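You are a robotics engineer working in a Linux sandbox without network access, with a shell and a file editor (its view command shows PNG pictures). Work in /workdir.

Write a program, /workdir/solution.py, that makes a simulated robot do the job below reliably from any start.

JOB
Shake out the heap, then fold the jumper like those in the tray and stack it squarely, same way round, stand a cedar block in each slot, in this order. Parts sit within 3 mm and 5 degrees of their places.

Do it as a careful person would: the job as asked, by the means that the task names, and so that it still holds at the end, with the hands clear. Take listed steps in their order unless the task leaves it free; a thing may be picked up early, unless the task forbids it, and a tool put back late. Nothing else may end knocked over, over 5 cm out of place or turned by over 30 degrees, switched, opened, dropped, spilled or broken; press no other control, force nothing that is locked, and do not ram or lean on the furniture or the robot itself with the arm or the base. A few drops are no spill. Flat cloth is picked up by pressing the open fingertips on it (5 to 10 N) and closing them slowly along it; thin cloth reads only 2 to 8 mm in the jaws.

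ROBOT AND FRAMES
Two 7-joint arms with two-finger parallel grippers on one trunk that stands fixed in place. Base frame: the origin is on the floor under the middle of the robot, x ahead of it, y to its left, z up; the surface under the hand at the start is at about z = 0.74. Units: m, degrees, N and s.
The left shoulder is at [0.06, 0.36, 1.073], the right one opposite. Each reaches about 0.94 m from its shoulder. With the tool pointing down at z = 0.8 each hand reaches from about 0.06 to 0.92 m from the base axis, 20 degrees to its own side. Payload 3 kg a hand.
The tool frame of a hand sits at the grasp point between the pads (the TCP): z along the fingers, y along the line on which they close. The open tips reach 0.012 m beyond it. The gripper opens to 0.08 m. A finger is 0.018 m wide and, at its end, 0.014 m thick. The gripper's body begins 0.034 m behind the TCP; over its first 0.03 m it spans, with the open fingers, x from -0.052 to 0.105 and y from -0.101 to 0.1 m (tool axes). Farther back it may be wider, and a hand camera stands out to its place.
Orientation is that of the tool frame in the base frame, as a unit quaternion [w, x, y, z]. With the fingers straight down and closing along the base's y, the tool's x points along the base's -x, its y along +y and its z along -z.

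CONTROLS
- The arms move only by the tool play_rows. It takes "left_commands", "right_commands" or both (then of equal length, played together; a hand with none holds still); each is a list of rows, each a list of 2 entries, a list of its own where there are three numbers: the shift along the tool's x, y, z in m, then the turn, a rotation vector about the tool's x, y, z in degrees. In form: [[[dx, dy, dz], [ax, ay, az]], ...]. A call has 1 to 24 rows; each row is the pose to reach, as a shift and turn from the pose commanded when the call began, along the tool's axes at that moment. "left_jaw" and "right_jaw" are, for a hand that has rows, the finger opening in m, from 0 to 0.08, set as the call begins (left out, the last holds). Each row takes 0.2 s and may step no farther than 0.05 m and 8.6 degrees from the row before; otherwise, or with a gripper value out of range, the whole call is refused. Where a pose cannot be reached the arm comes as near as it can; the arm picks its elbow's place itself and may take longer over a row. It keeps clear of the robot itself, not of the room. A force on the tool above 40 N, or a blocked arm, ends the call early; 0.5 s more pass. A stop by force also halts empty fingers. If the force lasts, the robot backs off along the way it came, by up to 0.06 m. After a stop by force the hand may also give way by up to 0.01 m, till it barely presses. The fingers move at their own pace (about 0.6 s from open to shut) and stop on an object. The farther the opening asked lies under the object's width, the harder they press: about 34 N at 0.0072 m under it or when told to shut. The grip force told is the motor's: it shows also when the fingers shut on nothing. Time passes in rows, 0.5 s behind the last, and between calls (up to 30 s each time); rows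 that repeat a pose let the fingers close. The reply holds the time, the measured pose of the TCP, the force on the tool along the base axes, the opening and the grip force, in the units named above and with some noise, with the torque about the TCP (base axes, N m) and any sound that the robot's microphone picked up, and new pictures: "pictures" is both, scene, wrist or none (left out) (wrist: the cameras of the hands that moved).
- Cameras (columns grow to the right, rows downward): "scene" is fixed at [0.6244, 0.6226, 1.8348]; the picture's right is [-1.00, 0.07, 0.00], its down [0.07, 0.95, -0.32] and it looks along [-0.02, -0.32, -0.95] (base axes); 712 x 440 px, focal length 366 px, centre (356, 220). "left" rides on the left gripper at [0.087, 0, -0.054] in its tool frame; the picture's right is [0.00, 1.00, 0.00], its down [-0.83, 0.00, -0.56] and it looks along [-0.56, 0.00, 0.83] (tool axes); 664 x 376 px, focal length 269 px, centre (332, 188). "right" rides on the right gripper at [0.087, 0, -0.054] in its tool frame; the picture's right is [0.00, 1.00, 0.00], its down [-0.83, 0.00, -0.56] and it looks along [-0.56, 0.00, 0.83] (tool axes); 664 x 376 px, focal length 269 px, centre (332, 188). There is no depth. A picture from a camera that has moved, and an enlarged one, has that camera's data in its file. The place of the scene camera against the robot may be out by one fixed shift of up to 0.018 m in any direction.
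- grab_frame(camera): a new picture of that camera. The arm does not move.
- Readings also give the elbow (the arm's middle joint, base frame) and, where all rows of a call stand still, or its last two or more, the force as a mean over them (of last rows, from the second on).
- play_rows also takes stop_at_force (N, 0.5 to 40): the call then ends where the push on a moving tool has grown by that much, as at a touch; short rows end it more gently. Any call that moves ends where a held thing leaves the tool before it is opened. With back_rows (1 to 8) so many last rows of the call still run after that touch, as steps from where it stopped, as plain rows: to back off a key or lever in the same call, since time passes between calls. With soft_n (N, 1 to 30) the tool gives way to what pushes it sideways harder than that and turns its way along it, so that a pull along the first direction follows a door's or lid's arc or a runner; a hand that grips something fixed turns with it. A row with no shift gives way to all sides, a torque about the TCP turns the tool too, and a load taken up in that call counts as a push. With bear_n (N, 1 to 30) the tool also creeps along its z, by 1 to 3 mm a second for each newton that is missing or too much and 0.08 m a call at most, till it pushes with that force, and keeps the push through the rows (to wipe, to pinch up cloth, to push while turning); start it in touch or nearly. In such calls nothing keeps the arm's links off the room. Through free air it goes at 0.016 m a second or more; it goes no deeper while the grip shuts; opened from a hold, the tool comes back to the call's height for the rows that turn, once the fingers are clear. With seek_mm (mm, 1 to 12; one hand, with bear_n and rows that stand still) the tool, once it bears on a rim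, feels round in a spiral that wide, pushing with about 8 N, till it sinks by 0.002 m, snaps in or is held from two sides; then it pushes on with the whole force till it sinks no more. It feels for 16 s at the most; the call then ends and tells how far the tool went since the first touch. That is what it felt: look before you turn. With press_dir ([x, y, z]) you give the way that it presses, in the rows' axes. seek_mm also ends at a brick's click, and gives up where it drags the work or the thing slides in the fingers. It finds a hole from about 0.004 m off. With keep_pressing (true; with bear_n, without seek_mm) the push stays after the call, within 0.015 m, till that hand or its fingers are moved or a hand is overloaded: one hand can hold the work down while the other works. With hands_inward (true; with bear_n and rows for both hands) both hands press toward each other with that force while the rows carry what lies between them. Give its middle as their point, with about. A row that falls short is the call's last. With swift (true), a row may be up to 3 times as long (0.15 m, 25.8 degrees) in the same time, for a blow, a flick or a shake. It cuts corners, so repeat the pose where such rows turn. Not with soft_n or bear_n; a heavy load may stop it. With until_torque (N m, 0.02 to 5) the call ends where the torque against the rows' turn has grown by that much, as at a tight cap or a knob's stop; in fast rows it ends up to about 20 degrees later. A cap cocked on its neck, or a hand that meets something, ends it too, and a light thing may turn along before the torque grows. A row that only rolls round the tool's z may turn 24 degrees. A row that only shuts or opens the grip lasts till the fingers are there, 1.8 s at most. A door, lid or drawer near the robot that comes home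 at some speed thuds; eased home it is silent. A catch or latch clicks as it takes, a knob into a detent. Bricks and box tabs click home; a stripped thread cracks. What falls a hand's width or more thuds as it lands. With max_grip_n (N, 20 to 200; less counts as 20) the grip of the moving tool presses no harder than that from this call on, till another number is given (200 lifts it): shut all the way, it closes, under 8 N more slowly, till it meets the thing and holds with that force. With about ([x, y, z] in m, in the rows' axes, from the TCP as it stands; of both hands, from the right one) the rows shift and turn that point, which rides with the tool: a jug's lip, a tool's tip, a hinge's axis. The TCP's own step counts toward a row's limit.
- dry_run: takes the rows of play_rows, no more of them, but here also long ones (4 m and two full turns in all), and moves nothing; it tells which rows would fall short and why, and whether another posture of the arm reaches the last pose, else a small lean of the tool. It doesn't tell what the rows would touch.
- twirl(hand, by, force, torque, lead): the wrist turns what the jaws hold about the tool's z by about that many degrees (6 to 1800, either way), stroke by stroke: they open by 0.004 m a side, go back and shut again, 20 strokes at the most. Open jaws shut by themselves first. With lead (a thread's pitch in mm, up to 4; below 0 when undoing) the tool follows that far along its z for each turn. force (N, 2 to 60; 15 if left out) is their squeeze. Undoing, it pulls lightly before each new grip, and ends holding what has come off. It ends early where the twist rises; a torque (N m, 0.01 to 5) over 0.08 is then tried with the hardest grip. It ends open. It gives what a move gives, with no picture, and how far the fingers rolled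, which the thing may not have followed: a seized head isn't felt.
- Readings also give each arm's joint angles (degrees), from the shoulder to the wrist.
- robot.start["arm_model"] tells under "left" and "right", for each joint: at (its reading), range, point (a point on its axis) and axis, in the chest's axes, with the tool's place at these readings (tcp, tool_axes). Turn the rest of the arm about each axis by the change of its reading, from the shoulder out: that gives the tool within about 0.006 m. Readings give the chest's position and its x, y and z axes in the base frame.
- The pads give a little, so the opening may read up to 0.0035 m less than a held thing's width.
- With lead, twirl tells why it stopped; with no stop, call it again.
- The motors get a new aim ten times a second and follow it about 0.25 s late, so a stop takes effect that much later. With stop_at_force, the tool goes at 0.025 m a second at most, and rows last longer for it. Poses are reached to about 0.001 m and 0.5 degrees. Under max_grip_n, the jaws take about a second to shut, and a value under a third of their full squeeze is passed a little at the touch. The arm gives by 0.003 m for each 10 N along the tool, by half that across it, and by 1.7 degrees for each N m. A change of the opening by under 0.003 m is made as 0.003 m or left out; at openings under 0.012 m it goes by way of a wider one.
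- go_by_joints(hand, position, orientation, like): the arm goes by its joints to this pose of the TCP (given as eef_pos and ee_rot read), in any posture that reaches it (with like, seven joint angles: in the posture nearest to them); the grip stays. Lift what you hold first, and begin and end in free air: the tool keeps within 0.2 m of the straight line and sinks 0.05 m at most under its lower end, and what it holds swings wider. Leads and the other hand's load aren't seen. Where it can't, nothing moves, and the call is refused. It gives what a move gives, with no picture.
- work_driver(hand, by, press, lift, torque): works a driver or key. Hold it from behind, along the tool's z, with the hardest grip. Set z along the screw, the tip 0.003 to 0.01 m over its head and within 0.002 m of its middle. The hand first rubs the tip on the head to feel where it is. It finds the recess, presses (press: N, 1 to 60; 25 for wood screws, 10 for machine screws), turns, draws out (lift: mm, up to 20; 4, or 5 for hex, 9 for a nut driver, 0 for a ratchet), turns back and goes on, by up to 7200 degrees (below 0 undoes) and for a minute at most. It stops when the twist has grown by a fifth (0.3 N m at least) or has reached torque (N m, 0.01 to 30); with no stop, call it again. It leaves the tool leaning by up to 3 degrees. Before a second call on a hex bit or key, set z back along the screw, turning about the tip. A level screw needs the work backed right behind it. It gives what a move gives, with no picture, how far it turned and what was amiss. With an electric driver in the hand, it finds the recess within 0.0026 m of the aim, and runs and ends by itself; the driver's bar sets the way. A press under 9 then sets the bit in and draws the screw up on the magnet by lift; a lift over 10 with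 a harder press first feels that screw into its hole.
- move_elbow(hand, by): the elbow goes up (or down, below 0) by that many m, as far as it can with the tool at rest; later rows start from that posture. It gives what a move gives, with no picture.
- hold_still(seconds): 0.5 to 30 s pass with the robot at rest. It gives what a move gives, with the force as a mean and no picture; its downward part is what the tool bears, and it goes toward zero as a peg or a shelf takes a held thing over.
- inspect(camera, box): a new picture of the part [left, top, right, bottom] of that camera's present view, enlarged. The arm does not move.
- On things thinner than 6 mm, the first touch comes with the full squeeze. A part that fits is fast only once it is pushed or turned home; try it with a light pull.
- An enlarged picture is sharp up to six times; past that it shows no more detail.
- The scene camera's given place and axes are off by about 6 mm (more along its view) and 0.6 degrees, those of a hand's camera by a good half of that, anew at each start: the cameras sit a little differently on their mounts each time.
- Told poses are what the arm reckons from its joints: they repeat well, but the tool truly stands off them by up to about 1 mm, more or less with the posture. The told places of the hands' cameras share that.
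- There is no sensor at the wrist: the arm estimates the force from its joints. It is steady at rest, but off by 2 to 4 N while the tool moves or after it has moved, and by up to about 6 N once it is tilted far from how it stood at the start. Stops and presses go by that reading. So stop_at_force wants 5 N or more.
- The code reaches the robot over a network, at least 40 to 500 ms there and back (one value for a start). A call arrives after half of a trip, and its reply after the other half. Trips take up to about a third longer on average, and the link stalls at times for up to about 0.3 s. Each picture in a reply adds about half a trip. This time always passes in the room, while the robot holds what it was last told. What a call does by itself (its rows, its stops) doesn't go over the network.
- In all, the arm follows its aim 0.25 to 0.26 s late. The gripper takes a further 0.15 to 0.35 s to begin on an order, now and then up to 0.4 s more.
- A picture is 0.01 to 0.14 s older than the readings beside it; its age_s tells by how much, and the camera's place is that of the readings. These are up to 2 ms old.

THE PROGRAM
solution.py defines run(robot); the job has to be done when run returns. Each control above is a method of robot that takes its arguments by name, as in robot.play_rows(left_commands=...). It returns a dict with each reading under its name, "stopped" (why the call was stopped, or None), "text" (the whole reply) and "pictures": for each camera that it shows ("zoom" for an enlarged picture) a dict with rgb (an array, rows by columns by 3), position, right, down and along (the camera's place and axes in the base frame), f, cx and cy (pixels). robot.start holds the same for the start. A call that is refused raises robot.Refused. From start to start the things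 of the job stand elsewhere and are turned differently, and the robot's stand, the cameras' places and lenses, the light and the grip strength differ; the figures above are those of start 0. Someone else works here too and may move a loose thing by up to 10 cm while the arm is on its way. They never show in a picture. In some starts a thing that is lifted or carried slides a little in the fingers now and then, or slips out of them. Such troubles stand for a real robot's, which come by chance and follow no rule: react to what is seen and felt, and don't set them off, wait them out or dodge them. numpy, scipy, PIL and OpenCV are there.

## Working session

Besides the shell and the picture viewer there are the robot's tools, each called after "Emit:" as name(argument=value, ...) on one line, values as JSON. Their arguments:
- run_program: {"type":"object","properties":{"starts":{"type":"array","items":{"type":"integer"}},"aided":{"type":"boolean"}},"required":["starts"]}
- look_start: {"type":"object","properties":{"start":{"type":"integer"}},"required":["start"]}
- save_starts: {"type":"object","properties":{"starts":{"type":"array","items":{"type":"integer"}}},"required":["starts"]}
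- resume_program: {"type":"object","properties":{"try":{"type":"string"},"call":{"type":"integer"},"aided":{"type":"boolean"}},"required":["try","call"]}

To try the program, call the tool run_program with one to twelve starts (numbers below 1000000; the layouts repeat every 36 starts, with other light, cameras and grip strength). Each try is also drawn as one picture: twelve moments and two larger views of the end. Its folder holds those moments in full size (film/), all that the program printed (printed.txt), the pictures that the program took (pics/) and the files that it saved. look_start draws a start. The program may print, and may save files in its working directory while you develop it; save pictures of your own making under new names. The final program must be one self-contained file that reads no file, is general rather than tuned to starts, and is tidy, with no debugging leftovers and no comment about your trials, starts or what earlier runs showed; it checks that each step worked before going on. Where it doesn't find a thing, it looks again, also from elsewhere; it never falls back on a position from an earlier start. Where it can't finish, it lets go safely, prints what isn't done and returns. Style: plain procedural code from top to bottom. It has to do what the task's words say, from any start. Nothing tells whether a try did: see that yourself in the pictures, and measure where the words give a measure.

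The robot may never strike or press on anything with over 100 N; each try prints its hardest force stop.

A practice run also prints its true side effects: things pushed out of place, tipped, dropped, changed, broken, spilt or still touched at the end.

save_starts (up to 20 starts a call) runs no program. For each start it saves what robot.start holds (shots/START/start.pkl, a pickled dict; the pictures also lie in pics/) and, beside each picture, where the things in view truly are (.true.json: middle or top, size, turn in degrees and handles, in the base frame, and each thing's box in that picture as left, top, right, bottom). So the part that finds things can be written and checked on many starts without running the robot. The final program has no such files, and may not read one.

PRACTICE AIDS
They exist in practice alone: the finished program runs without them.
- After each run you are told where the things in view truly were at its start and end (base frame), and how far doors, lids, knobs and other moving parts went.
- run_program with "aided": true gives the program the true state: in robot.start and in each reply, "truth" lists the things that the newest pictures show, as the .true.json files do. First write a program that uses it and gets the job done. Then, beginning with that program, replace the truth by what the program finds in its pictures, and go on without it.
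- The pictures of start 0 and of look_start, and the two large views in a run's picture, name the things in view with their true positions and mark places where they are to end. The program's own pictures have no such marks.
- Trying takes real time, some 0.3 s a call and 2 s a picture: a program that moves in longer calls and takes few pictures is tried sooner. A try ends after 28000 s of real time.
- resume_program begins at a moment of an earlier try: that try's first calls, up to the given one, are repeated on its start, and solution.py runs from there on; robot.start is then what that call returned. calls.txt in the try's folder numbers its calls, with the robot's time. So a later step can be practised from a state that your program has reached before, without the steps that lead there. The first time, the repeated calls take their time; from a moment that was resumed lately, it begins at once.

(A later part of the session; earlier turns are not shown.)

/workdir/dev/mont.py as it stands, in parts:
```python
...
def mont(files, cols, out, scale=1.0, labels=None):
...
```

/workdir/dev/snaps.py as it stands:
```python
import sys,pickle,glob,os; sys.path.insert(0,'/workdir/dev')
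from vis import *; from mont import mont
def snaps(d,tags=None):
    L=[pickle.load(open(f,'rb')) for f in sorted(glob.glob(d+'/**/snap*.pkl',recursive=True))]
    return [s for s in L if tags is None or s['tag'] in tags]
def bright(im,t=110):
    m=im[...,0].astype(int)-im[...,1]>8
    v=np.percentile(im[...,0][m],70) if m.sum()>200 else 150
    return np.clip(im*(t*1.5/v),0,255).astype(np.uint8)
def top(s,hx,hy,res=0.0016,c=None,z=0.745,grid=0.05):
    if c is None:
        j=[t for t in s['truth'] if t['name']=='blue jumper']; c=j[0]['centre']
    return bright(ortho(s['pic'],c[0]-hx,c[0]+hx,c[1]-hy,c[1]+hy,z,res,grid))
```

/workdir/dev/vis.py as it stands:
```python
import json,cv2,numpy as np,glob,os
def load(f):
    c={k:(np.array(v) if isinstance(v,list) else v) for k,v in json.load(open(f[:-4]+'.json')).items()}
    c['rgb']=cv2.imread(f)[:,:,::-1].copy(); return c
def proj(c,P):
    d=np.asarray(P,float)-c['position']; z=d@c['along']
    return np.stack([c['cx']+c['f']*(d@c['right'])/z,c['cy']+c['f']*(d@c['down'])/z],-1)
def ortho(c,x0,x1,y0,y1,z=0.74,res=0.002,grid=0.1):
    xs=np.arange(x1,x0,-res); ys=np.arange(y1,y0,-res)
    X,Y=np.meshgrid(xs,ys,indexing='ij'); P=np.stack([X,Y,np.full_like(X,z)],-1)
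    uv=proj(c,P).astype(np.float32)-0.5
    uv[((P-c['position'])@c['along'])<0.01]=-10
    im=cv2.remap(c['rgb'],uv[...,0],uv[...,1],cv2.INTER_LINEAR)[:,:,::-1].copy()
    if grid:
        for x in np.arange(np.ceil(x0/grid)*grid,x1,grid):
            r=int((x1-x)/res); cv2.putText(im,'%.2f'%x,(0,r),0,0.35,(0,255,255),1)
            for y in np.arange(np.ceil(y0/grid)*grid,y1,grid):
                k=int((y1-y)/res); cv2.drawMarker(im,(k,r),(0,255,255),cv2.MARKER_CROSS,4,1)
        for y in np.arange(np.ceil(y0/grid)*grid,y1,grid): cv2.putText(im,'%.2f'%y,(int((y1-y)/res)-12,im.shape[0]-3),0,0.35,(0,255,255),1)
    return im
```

View /workdir/view/a.png

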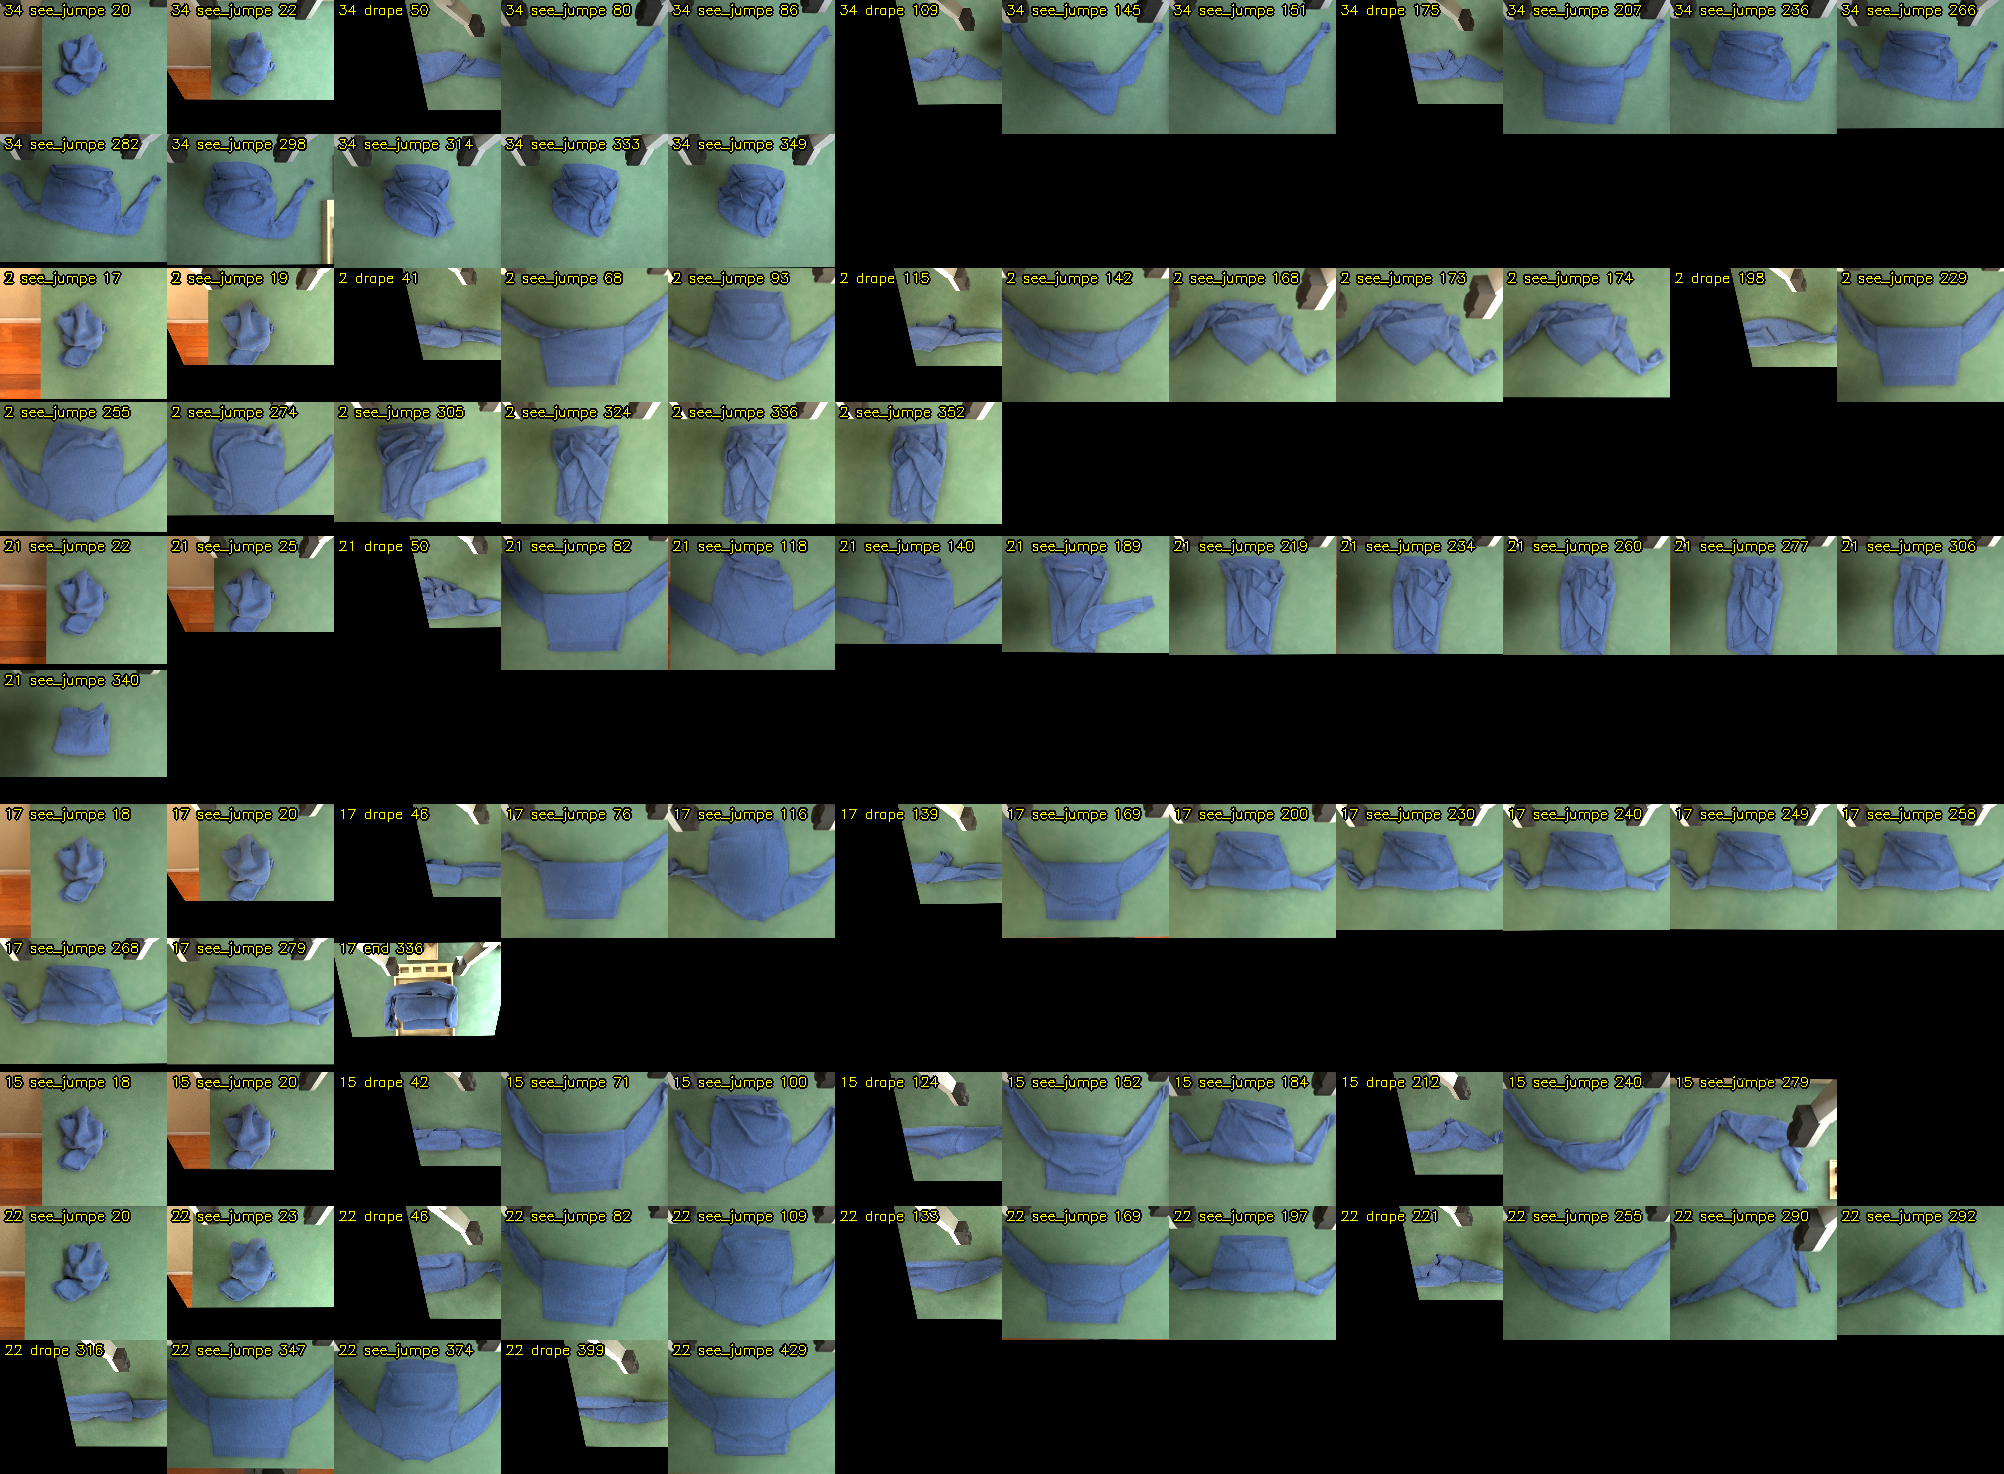

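```bash
cd /workdir && for s in 0 1 9 28 12 13 34 2 21 17 15 22; do echo "== $s"; grep -E ' flat | trouble |attempt|refused' runs/011_start$s/log.txt | sed -E "s/\[\{name.*neck: (\[[^]]*\]).*/ neck \1/; s/\.0,/,/g; s/\.0\]/]/g; s/, /,/g; s/\(the readings.*//" | cut -c1-230; done; grep -h STOP runs/011_start*/trace.txt | awk '{print $3}' | sort | uniq -c
```

```text
== 0
 122.0 flat [0.3786,0.388,-10.9086] [0.0049,0.0086,-3.1022] 0.7361 0.0000 [[3,7,14],[-19,-1,2],[6,3,-2],[-10,-6,7],[2,7,28],[16,0,-2]]  neck [0.3740,0.3680,0.7420]
== 1
  27.7 trouble no cloth is between the pads
 118.7 flat [0.4399,0.182,-9.5571] [0.0271,0.0218,-5.7744] 0.5972 0.0000 [[74,73,75],[-6,-2,-3],[-1,-1,1],[36,20,3],[-2,3,28],[15,5,1]]  neck [0.5590,0.1020,0.7420]
 128.3 attempt fold_side no cloth is between the pads
 176.6 attempt fold_flap no cloth is between the pads
== 9
 105.6 flat [0.4158,0.2096,-10.5234] [0.0052,0.015,-4.8129] 0.6528 0.0000 [[-2,1,2],[3,-3,13],[10,-6,-10],[-12,-5,3],[-10,3,42],[36,5,-10]]  neck [0.4130,0.1950,0.7420]
== 28
 107.7 flat [0.4146,0.0487,1.3515] [0.0206,-0.0016,-0.9954] 0.7083 0.0000 [[56,57,62],[-8,-3,6],[5,2,-3],[12,-7,-10],[1,-4,10],[5,-3,-2]]  neck [0.5060,-0.0010,0.7420]
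 118.1 attempt fold_side no cloth is between the pads
 168.9 attempt fold_flap no cloth is between the pads
== 12
 107.7 flat [0.3992,0.1693,-3.576] [-0.0056,-0.0077,1.072] 0.8750 0.0000 [[-8,-4,3],[-6,-7,7],[4,1,-4],[-15,-8,2],[1,-7,0],[-1,-2,-5]]  neck [0.3960,0.1700,0.7420]
== 13
 116.4 flat [0.449,0.1879,-6.0623] [0.0052,0.0071,-2.805] 0.5556 0.0000 [[-6,-2,3],[0,-6,15],[-3,-11,-13],[-11,-8,1],[-1,-4,27],[15,-12,-14]]  neck [0.4510,0.1770,0.7420]
 216.3 attempt fold_flap no cloth is between the pads
 230.6 attempt fold_flap no cloth is between the pads
 260.6 attempt fold_flap no cloth is between the pads
 275.2 attempt fold_flap no cloth is between the pads
== 34
  80.0 trouble the hem does not lie straight
 145.0 trouble the hem does not lie straight
 238.8 flat [0.3635,0.3018,-2.648] [-0.0096,-0.0013,2.0379] 0.5000 0.0000 [[115,115,113],[-1,-4,11],[3,-1,-2],[88,78,67],[-9,-3,21],[16,3,-2]]  neck [0.5540,0.2530,0.7480]
 251.1 attempt fold_side no cloth is between the pads
 262.9 attempt fold_side no cloth is between the pads
 278.6 attempt fold_flap no cloth is between the pads
== 2
  81.8 trouble stopped in row 13 (right hand): the force on the tool passed its limit at 40 N 
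 170.2 flat [0.5951,0.2228,-47.2113] [0.1173,0.1296,-36.9065] 0.2639 0.0000 [[20,-12,7],[7,25,24],[30,34,11],[109,105,101],[30,2,1],[-1,4,4]]  neck [0.8140,0.0010,0.7560]
 256.8 flat [0.3696,0.1191,-7.0741] [-0.0104,0.0238,-7.5325] 0.7500 0.0000 [[-2,1,2],[1,-4,16],[4,1,5],[-7,5,13],[-23,-4,17],[12,13,5]]  neck [0.3780,0.0940,0.7420]
== 21
 120.2 flat [0.4112,-0.0775,-7.7765] [0.0142,0.0235,-7.7765] 0.7778 0.0000 [[-3,1,-0],[3,-6,5],[5,-3,-6],[-12,-6,2],[-10,4,39],[35,5,-4]]  neck [0.4050,-0.0910,0.7420]
== 17
  97.7 trouble stopped in row 13 (left hand): the force on the tool passed its limit at 40 N 
 202.9 flat [0.4194,0.2063,-2.8687] [-0.0016,0.0143,-2.8687] 0.4861 0.0000 [[131,125,111],[-15,3,4],[4,0,-1],[126,122,118],[-5,-3,28],[15,3,-2]]  neck [0.5910,0.1770,0.7540]
 213.4 attempt fold_side no cloth is between the pads
 227.5 attempt fold_side no cloth is between the pads
 236.3 attempt fold_flap stopped in row 4 (left hand): the force on the tool passed its limit at 40 N 
 245.7 attempt fold_flap stopped in row 4 (left hand): the force on the tool passed its limit at 40 N 
 255.4 attempt fold_flap stopped in row 4 (left hand): the force on the tool passed its limit at 40 N 
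 264.8 attempt fold_flap stopped in row 4 (left hand): the force on the tool passed its limit at 40 N 
 276.0 attempt fold_flap stopped in row 4 (left hand): the force on the tool passed its limit at 40 N 
 285.6 attempt fold_flap stopped in row 4 (left hand): the force on the tool passed its limit at 40 N 
== 15
  89.9 trouble stopped in row 13 (left hand): the force on the tool passed its limit at 40 N 
 173.2 trouble stopped in row 13 (left hand): the force on the tool passed its limit at 40 N 
== 22
  96.6 trouble stopped in row 13 (left hand): the force on the tool passed its limit at 40 N 
 184.8 trouble stopped in row 13 (left hand): the force on the tool passed its limit at 40 N 
 276.5 trouble no cloth is between the pads
 361.2 trouble stopped in row 13 (left hand): the force on the tool passed its limit at 40 N 
 444.5 trouble stopped in row 13 (left hand): the force on the tool passed its limit at 40 N 
      1 move<fold_in_half<run
      8 move<open_by_hem<shake_out
      6 move<pinch<carry
      1 pinch<carry<fold_flap
      2 set_jaws<pinch<carry
      2 set_jaws<pinch<fold_in_half
      9 set_jaws<pinch<take_end
```

```bash
cd /workdir && cat > dev/pick.py <<'E'
# pick.py run "start@time,..." hx hy res cols : top views of the snaps nearest to those times
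import sys; sys.path.insert(0,'/workdir/dev')
from snaps import *
def get(run,st,t):
    L=snaps(f'/workdir/runs/{run}_start{st}'); return min(L,key=lambda s:abs(s['t']-t))
def J(s): return ([t for t in s['truth'] if t['name']=='blue jumper']+[None])[0]
if __name__=='__main__':
    run=sys.argv[1]; hx,hy,res=map(float,sys.argv[3:6]); ims=[];lab=[]
    for it in sys.argv[2].split(','):
        st,t=it.split('@'); s=get(run,st,float(t)); c=J(s)['centre']
        ims.append(top(s,hx,hy,res,c=c,z=0.745 if c[2]<0.78 else 0.81,grid=0)); lab.append(it)
    mont(ims,int(sys.argv[6]),'/workdir/view/a.png',1,lab)
E
python3 dev/pick.py 011 0@120,9@103,12@105,13@114,21@118,15@100,22@109,22@374,17@116,2@255,1@117,28@106 0.21 0.22 0.001 4
```

```text
(no output)
```

View /workdir/view/a.png

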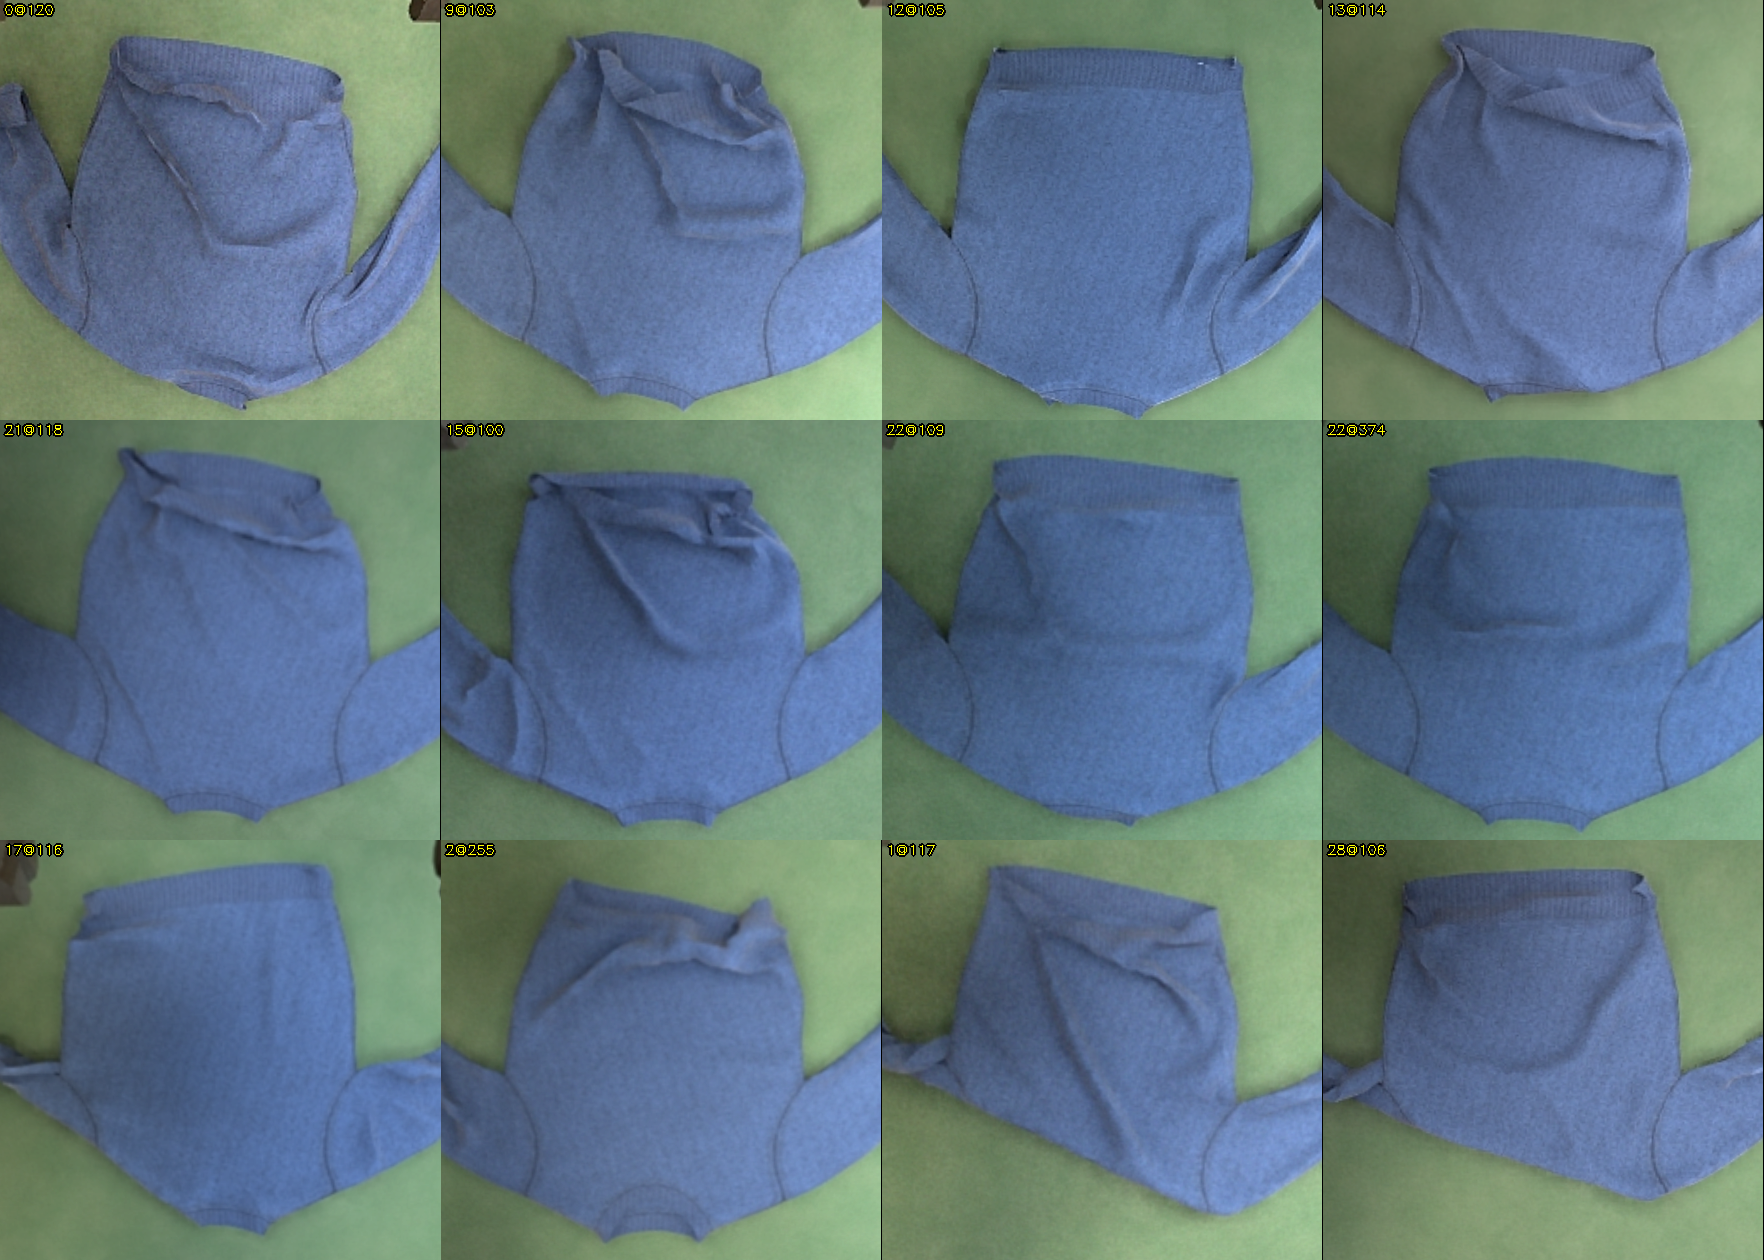

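```bash
cd /workdir && f(){ sed -E 's/ q\[[^]]*\]//g; s/, /,/g; s/STOP.*/STOP/' | cut -c1-250; }; grep -B1 -A1 -m1 'open_by_hem.*STOP' runs/011_start22/trace.txt | f;  grep 'move<open_by_hem' runs/011_start12/trace.txt | f; grep -B2 -A1 -m1 'take_end.*STOP' runs/011_start22/trace.txt | f; for s in 0 9 12 13 21 15 22 34 17 1 28 2; do echo $s $(grep -m1 'set_jaws<pinch<take_end' runs/011_start$s/trace.txt | sed -E 's/.*\| l (\[[^]]*\]).*/\1/') $(grep -m1 'set_jaws<pinch<hang' runs/011_start$s/trace.txt | sed -E 's/.*\| r (\[[^]]*\]).*/\1/') $(grep -m1 'far end' runs/011_start$s/log.txt | cut -c1-60) $(grep ' pinch ' runs/011_start$s/log.txt | head -3 | sed -E 's/.*\} //' | tr '\n' ' '); done
```

```text
 35   93.1 set_jaws<pinch<open_by_hem n3 {'bear_n': 7,'left_jaw': 0.0,'right_jaw': 0.0} | l [0.357,0.306,0.754,-96,0,0] F[1.4,-0.3,6.0] w0.0019 | r [0.336,0.093,0.755,84,0,0] F[0.1,-0.8,7.0] w0.0019  
 36   96.6 move<open_by_hem<shake_out n13 {} | l [0.757,0.266,0.756,-96,-1,0] F[0.7,1.2,0.2] w0.0019 | r [0.734,0.047,0.758,84,0,7] F[-0.3,-0.1,0.9] w0.0017 STOP
 37   98.6 set_jaws<let_go<attempt n1 {'left_jaw': 0.05,'right_jaw': 0.05} | l [0.757,0.265,0.757,-96,-1,0] F[0.7,-0.3,0.0] w0.0502 | r [0.733,0.047,0.759,84,0,7] F[-0.2,-0.9,-0.3] w0.0496  
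 38   92.4 move<open_by_hem<shake_out n13 {} | l [0.749,0.255,0.756,-95,0,0] F[-1.1,2.9,4.9] w0.0019 | r [0.732,0.041,0.755,85,0,5] F[-1.6,-0.4,4.6] w0.0022  
 10   27.2 move<pinch<take_end n4 {'left_jaw': 0.05} | l [0.817,0.255,0.762,69,0,0] F[-0.4,1.6,-1.9] w0.0500  
 11   28.9 pinch<take_end<hang_by_cuffs n4 {'bear_n': 7} | l [0.817,0.255,0.753,69,0,0] F[-2.8,0.8,4.5] w0.0502  
 12   30.4 set_jaws<pinch<take_end n3 {'bear_n': 7,'left_jaw': 0.0} | l [0.817,0.254,0.753,69,0,0] F[-3.1,-0.8,1.5] w0.0027 STOP
 13   31.9 set_jaws<pinch<take_end n3 {'bear_n': 7,'left_jaw': 0.0} | l [0.817,0.254,0.753,69,0,0] F[-6.1,0.5,8.3] w0.0027  
0 [0.709, 0.622, 0.752, 66, 0, 0] [0.493, 0.186, 0.755, -24, 0, 0] 49.1 far end [0.0307, -0.1555] [-0.3952, -0.9186] [{name: [0.0042] [0.0038] [0.0021, 0.0021]
9 [0.71, 0.301, 0.752, 90, 0, 0] [0.542, -0.022, 0.755, 12, 0, 0] 45.9 far end [0.0214, -0.1831] [0.2105, -0.9776] [{name: b [0.0043] [0.0026] [0.0038, 0.0026]
12 [0.754, 0.356, 0.753, 77, 0, 0] [0.516, -0.012, 0.754, -26, 0, 0] 46.9 far end [-0.0051, -0.1725] [-0.4399, -0.8981] [{name: [0.0028] [0.0031] [0.0019, 0.0022]
13 [0.765, 0.326, 0.752, 68, 0, 0] [0.531, -0.006, 0.755, -31, 0, 0] 47.2 far end [-0.0311, -0.167] [-0.5127, -0.8585] [{name: [0.0027] [0.0035] [0.0027, 0.0016]
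21 [0.709, -0.021, 0.753, -81, 0, 0] [0.428, -0.233, 0.756, -6, 0, 0] 49.9 far end [-0.0917, -0.1233] [-0.0953, -0.9954] [{name: [0.0026] [0.0023] [0.0041, 0.0026]
15 [0.801, 0.416, 0.752, -88, 0, 0] [0.446, -0.013, 0.755, -10, 0, 0] 42.3 far end [-0.074, -0.1927] [-0.177, -0.9842] [{name: b [0.0028] [0.0024] [0.0038, 0.0031]
22 [0.817, 0.254, 0.753, 69, 0, 0] [0.532, 0.036, 0.755, -39, 0, 1] 46.5 far end [0.0102, -0.1256] [-0.6304, -0.7762] [{name: [0.0027] [0.0027] [0.0019, 0.0019]
34 [0.795, 0.522, 0.752, 76, 0, 0] [0.506, 0.145, 0.755, -8, 0, 0] 49.9 far end [0.0247, -0.1371] [-0.1535, -0.9881] [{name: [0.0034] [0.0031] [0.0038]
17 [0.859, 0.331, 0.755, -56, 7, -11] [0.457, 0.011, 0.754, -6, 0, 0] 45.5 far end [-0.0646, -0.1509] [-0.094, -0.9956] [{name: [0.004] [0.003] [0.0032, 0.0042]
1 [0.812, 0.254, 0.752, 76, 0, 0] [0.462, -0.04, 0.755, -16, 0, 0] 59.5 far end [-0.0594, -0.1713] [-0.2645, -0.9644] [{name: [0.044] [0.0029] [0.0024]
28 [0.703, 0.185, 0.752, -88, 0, 0] [0.419, -0.161, 0.755, -16, 0, 0] 44.5 far end [-0.1027, -0.1912] [-0.2741, -0.9617] [{name: [0.0025] [0.0031] [0.0025, 0.0025]
2 [0.771, 0.218, 0.752, -81, 0, 0] [0.422, -0.11, 0.755, -14, 0, 0] 40.9 far end [-0.0998, -0.1909] [-0.2383, -0.9712] [{name: [0.0031] [0.0024] [0.0022, 0.0018]
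```

```bash
cd /workdir && python3 dev/pick.py 011 0@83,9@74,12@77,13@83,21@82,15@71,22@82,34@80,17@76,1@87,28@78,2@68 0.22 0.39 0.0016 4
```

```text
(no output)
```

View /workdir/view/a.png

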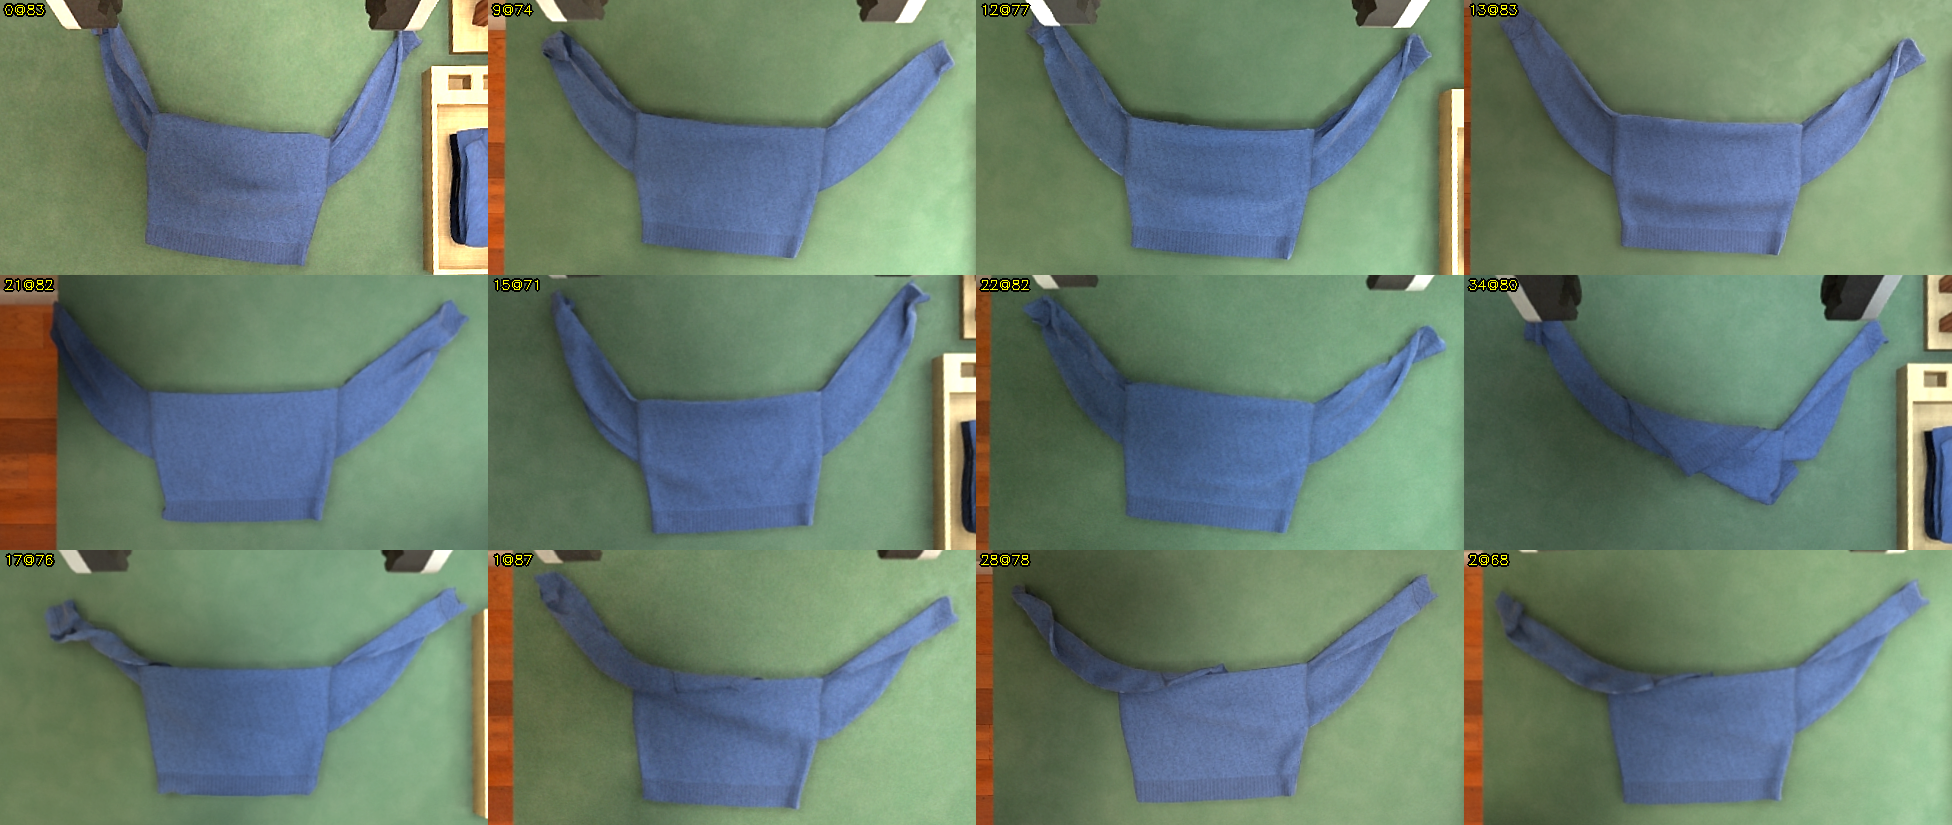

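```bash
cd /workdir && python3 dev/pick.py 011 12@128,12@165,12@181,12@208,12@259,13@185,13@263,13@310,13@356,9@246,21@219,21@306,21@340,0@234,9@201 0.2 0.17 0.0009 5; for s in 12 13 21; do grep -E ' tuck | pinch | cuff ' runs/011_start$s/log.txt | sed -E 's/\[\{name.*//; s/, /,/g' | cut -c1-150 | tail -n +4; echo; done
```

```text
 120.6 pinch {left: [0.0005,-0.0008,0.0027]} [0.0028]
 127.6 cuff [0.2059,0.2534] [0.5011,0.8654] 
 139.3 pinch {left: [0.0007,-0.0008,0.0031]} [0.004]
 158.1 pinch {left: [0.0012,0.0,0.0031]} [0.0025]
 165.0 cuff [0.1859,-0.2511] [0.3551,-0.9348] 
 172.3 pinch {left: [0.0006,-0.001,0.0042]} [0.0028]
 180.7 tuck 0.1244 -1.0000 0.3300 [[0.5704,0.1502,-3.4336],[0.357,0.2224]] 
 187.8 pinch {left: [0.0006,-0.0005,0.0032]} [0.0025]
 194.6 tuck 0.1049 -1.0000 0.2300 [[0.5728,0.1493,0.0],[0.36,0.196]] 
 201.9 pinch {left: [0.002,-0.0005,0.0048]} [0.0025]
 208.2 tuck 0.0996 -1.0000 0.0900 [[0.5732,0.1555,-2.1409],[0.3552,0.189]] 
 226.1 pinch {left: [0.0005,-0.0018,0.0036],right: [0.0024,0.0044,0.0036]} [0.0025,0.0047]

 124.2 pinch {left: [0.0013,0.0002,0.0022]} [0.0019]
 131.9 cuff [0.1815,0.2537] [0.4783,0.8782] 
 145.1 pinch {left: [0.002,-0.0002,0.0019]} [0.0035]
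 160.6 pinch {left: [0.002,-0.0019,0.0022]} [0.0019]
 168.3 cuff [0.1814,-0.2621] [0.2345,-0.9721] 
 176.3 pinch {left: [0.0022,0.0001,0.0029]} [0.0022]
 185.1 tuck 0.1228 -1.0000 0.2700 [[0.6234,0.1501,-2.0902],[0.3626,0.2135]] 
 192.9 pinch {left: [0.001,0.0008,0.0031]} [0.0022]
 204.2 tuck 0.1079 -1.0000 0.1700 [[0.6232,0.1587,-2.7006],[0.3621,0.1937]] 
 212.0 pinch {left: [0.0013,0.0012,0.0073]} [0.0]
 218.8 tuck 0.1169 -1.0000 0.1900 [[0.6237,0.148,-0.8681],[0.3588,0.1935]] 
 226.5 pinch {left: [0.0018,0.0002,0.0063]} [0.0]
 233.1 tuck 0.1243 -1.0000 0.0700 [[0.6219,0.1401,-0.6095],[0.3606,0.1944]] 
 241.5 pinch {left: [0.0009,-0.0004,0.0035]} [0.0019]
 248.7 tuck 0.1238 -1.0000 0.2100 [[0.621,0.1384,-0.0],[0.358,0.192]] 
 256.6 pinch {left: [0.0008,0.0015,0.0048]} [0.0]
 263.2 tuck 0.1330 -1.0000 0.1900 [[0.621,0.1308,-0.4407],[0.3539,0.1924]] 
 271.4 pinch {left: [0.0018,0.0005,0.005]} [0.0]
 294.4 pinch {left: [0.0008,-0.0038,0.0039],right: [0.0007,0.0047,0.0016]} [0.0019,0.0035]
 329.2 pinch {left: [0.0014,-0.004,0.011],right: [0.0011,0.0039,0.0092]} [0.0076,0.0054]

 132.9 pinch {left: [-0.0001,-0.0012,0.0031]} [0.0041]
 140.4 cuff [0.1249,0.2653] [0.2169,0.9762] 
 154.3 pinch {right: [0.0005,0.0006,0.0021]} [0.0041]
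 180.9 pinch {left: [0.0017,-0.0017,0.0032]} [0.0029]
 188.6 cuff [0.2123,-0.2639] [0.322,-0.9467] 
 202.8 pinch {right: [0.0004,-0.0002,0.0024]} [0.0026]
 218.9 tuck 0.1388 1.0000 0.3200 [[0.5894,-0.1136,5.1944],[0.3564,0.2269]] 
 226.5 pinch {left: [0.0005,-0.0017,0.0037]} [0.0023]
 234.3 tuck 0.1054 -1.0000 0.2900 [[0.587,-0.1024,-8.3257],[0.3521,0.2009]] 
 247.2 pinch {right: [0.0003,0.0006,0.0036]} [0.002]
 260.4 tuck 0.1002 1.0000 0.2600 [[0.5872,-0.1067,-1.5482],[0.3542,0.199]] 
 268.6 pinch {left: [0.0013,-0.0001,0.0057]} [0.002]
 276.9 tuck 0.1002 -1.0000 0.2400 [[0.5886,-0.1046,-9.211],[0.3557,0.1869]] 
 288.9 pinch {right: [0.001,0.0011,0.0059]} [0.0023]
 305.8 tuck 0.0947 -1.0000 0.1600 [[0.5874,-0.1031,-4.5378],[0.3512,0.1836]] 
 324.3 pinch {left: [0.001,-0.0043,0.0041],right: [0.0006,0.0029,0.0028]} [0.0035,0.0035]
 386.3 pinch {left: [0.0012,-0.0049,0.0059],right: [0.0009,0.0056,0.0032]} [0.0067,0.0064]
```

View /workdir/view/a.png

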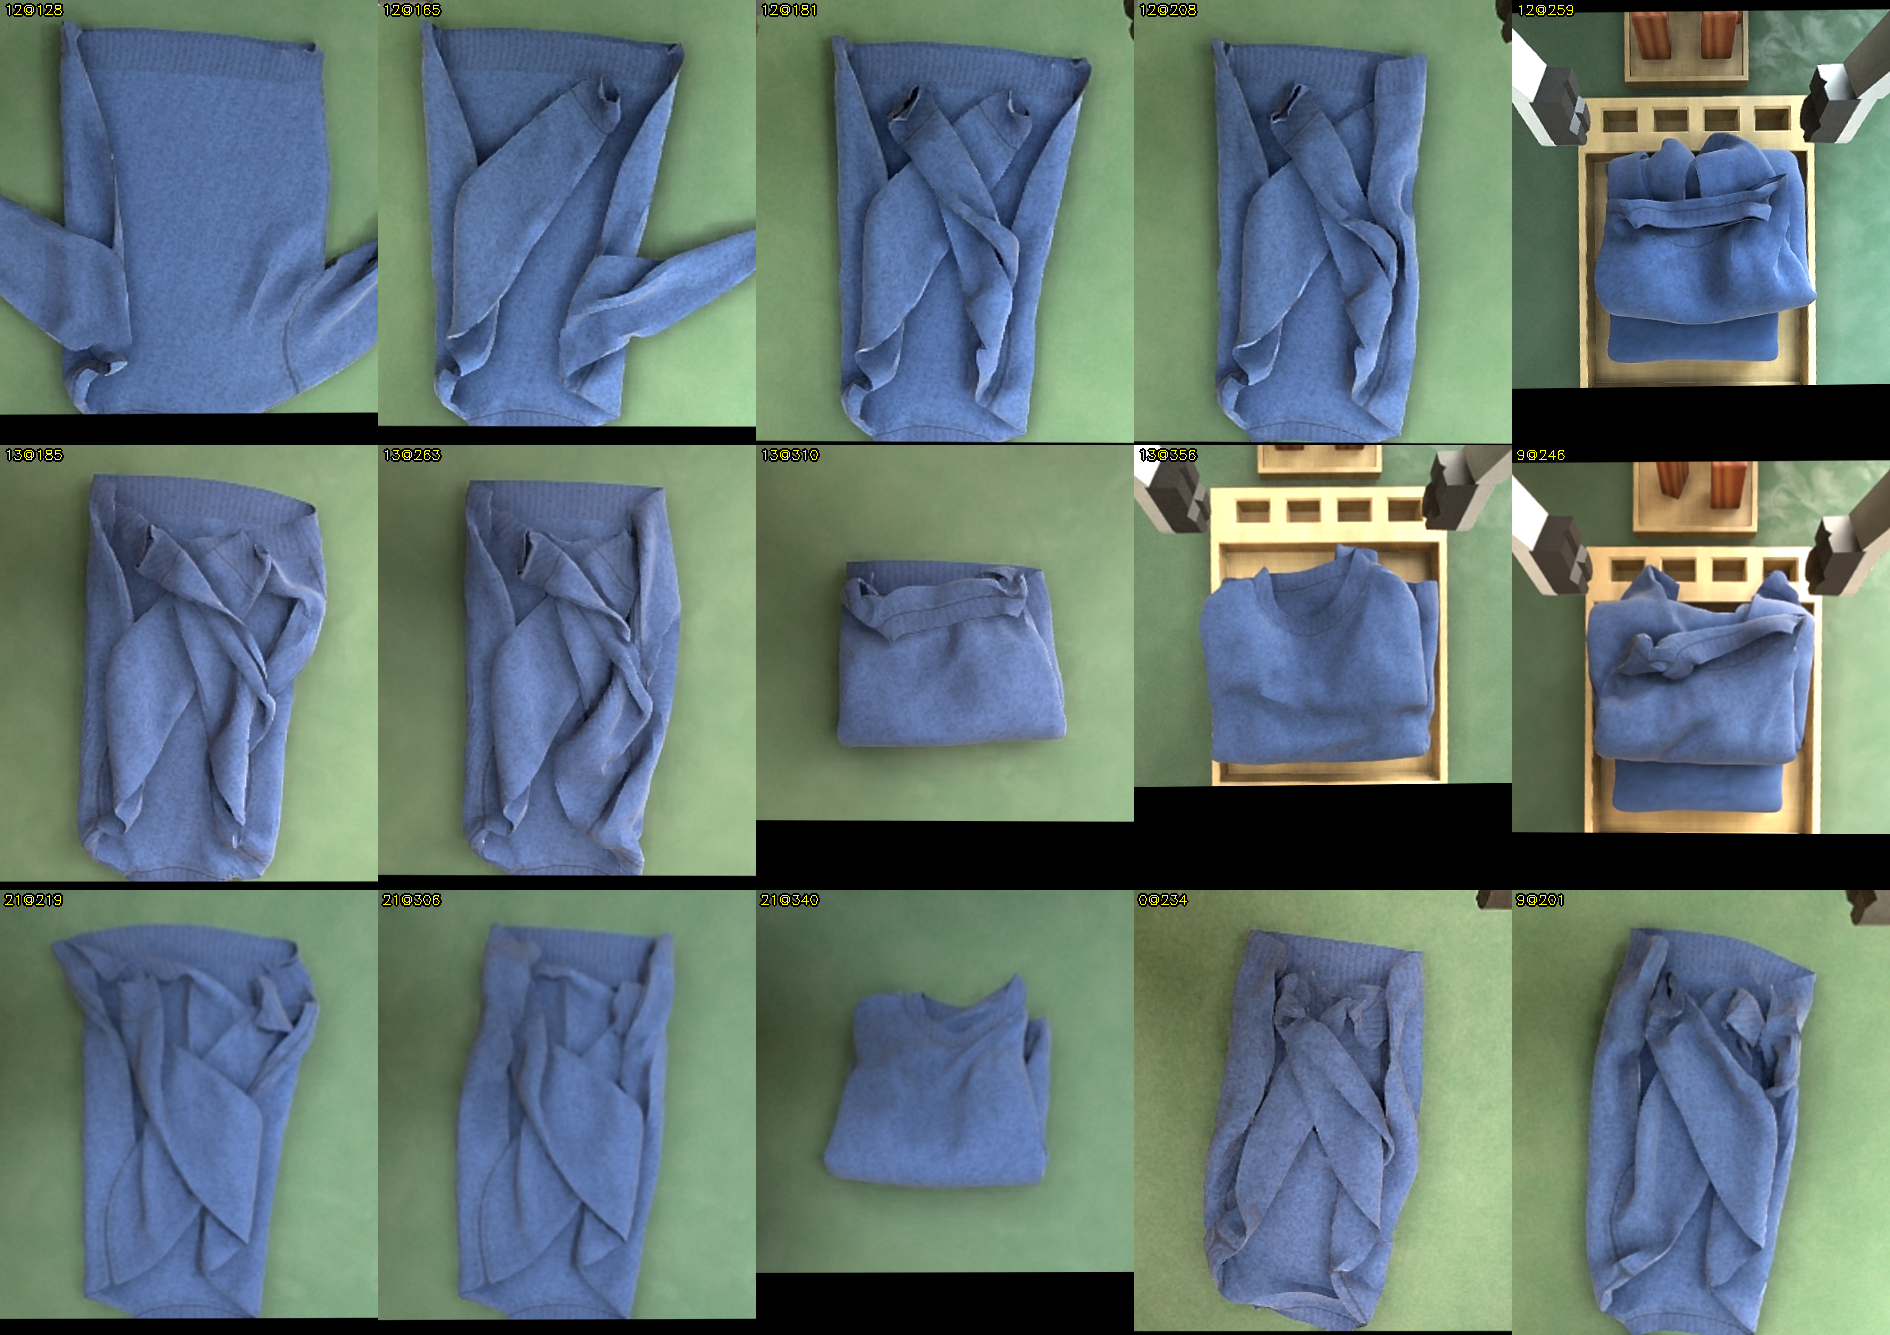

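```bash
cd /workdir && grep ' end ' runs/011_start13/log.txt | tail -1 | cut -c1-520; cat > tmp/v9.py <<'E'
import sys; sys.path.insert(0,'/workdir/dev')
from pick import *
ims=[];lab=[]
for st in (0,9,12,13,21,15,22,34,17,1,28,2):
    s=snaps(f'runs/011_start{st}',['drape'])[0]; j=J(s); L=s['poses']['left']
    im=top(s,0.13,0.28,0.0012,c=[0.49,L[1]-0.33],grid=0)
    c=np.array([0.49,L[1]-0.33])
    for p,col in zip(j['own_corners']+[j['neck']],[(0,0,255),(0,0,255),(0,255,255),(255,255,0),(255,255,255)]):
        cv2.circle(im,(int((c[1]+0.28-p[1])/0.0012),int((c[0]+0.13-p[0])/0.0012)),3,col,-1)
    ims.append(im); lab.append(str(st))
mont(ims,4,'view/a.png',1,lab)
E
python3 tmp/v9.py
```

```text
 356.3 end [{name: blue jumper, centre: [0.5010, -0.3560, 0.8130], corners: [[0.4210, -0.2600, 0.8190], [0.4290, -0.4510, 0.8080], [0.5800, -0.4590, 0.8050], [0.5810, -0.2620, 0.8020]], top_z: 0.8380, own_corners: [[0.5870, -0.3480, 0.8050], [0.6080, -0.3870, 0.8090], [0.5530, -0.3990, 0.8100], [0.5400, -0.2900, 0.8070]], lies_open: 0.2400, neck: [0.5900, -0.3410, 0.8080]}] [{name: folded jumper, centre: [0.5060, -0.3580, 0.7860], size: [0.1840, 0.1830, 0.0260], yaw: -89.0000, tilt: 0, foot_top_z: [0.7740, 0.7990]}
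```

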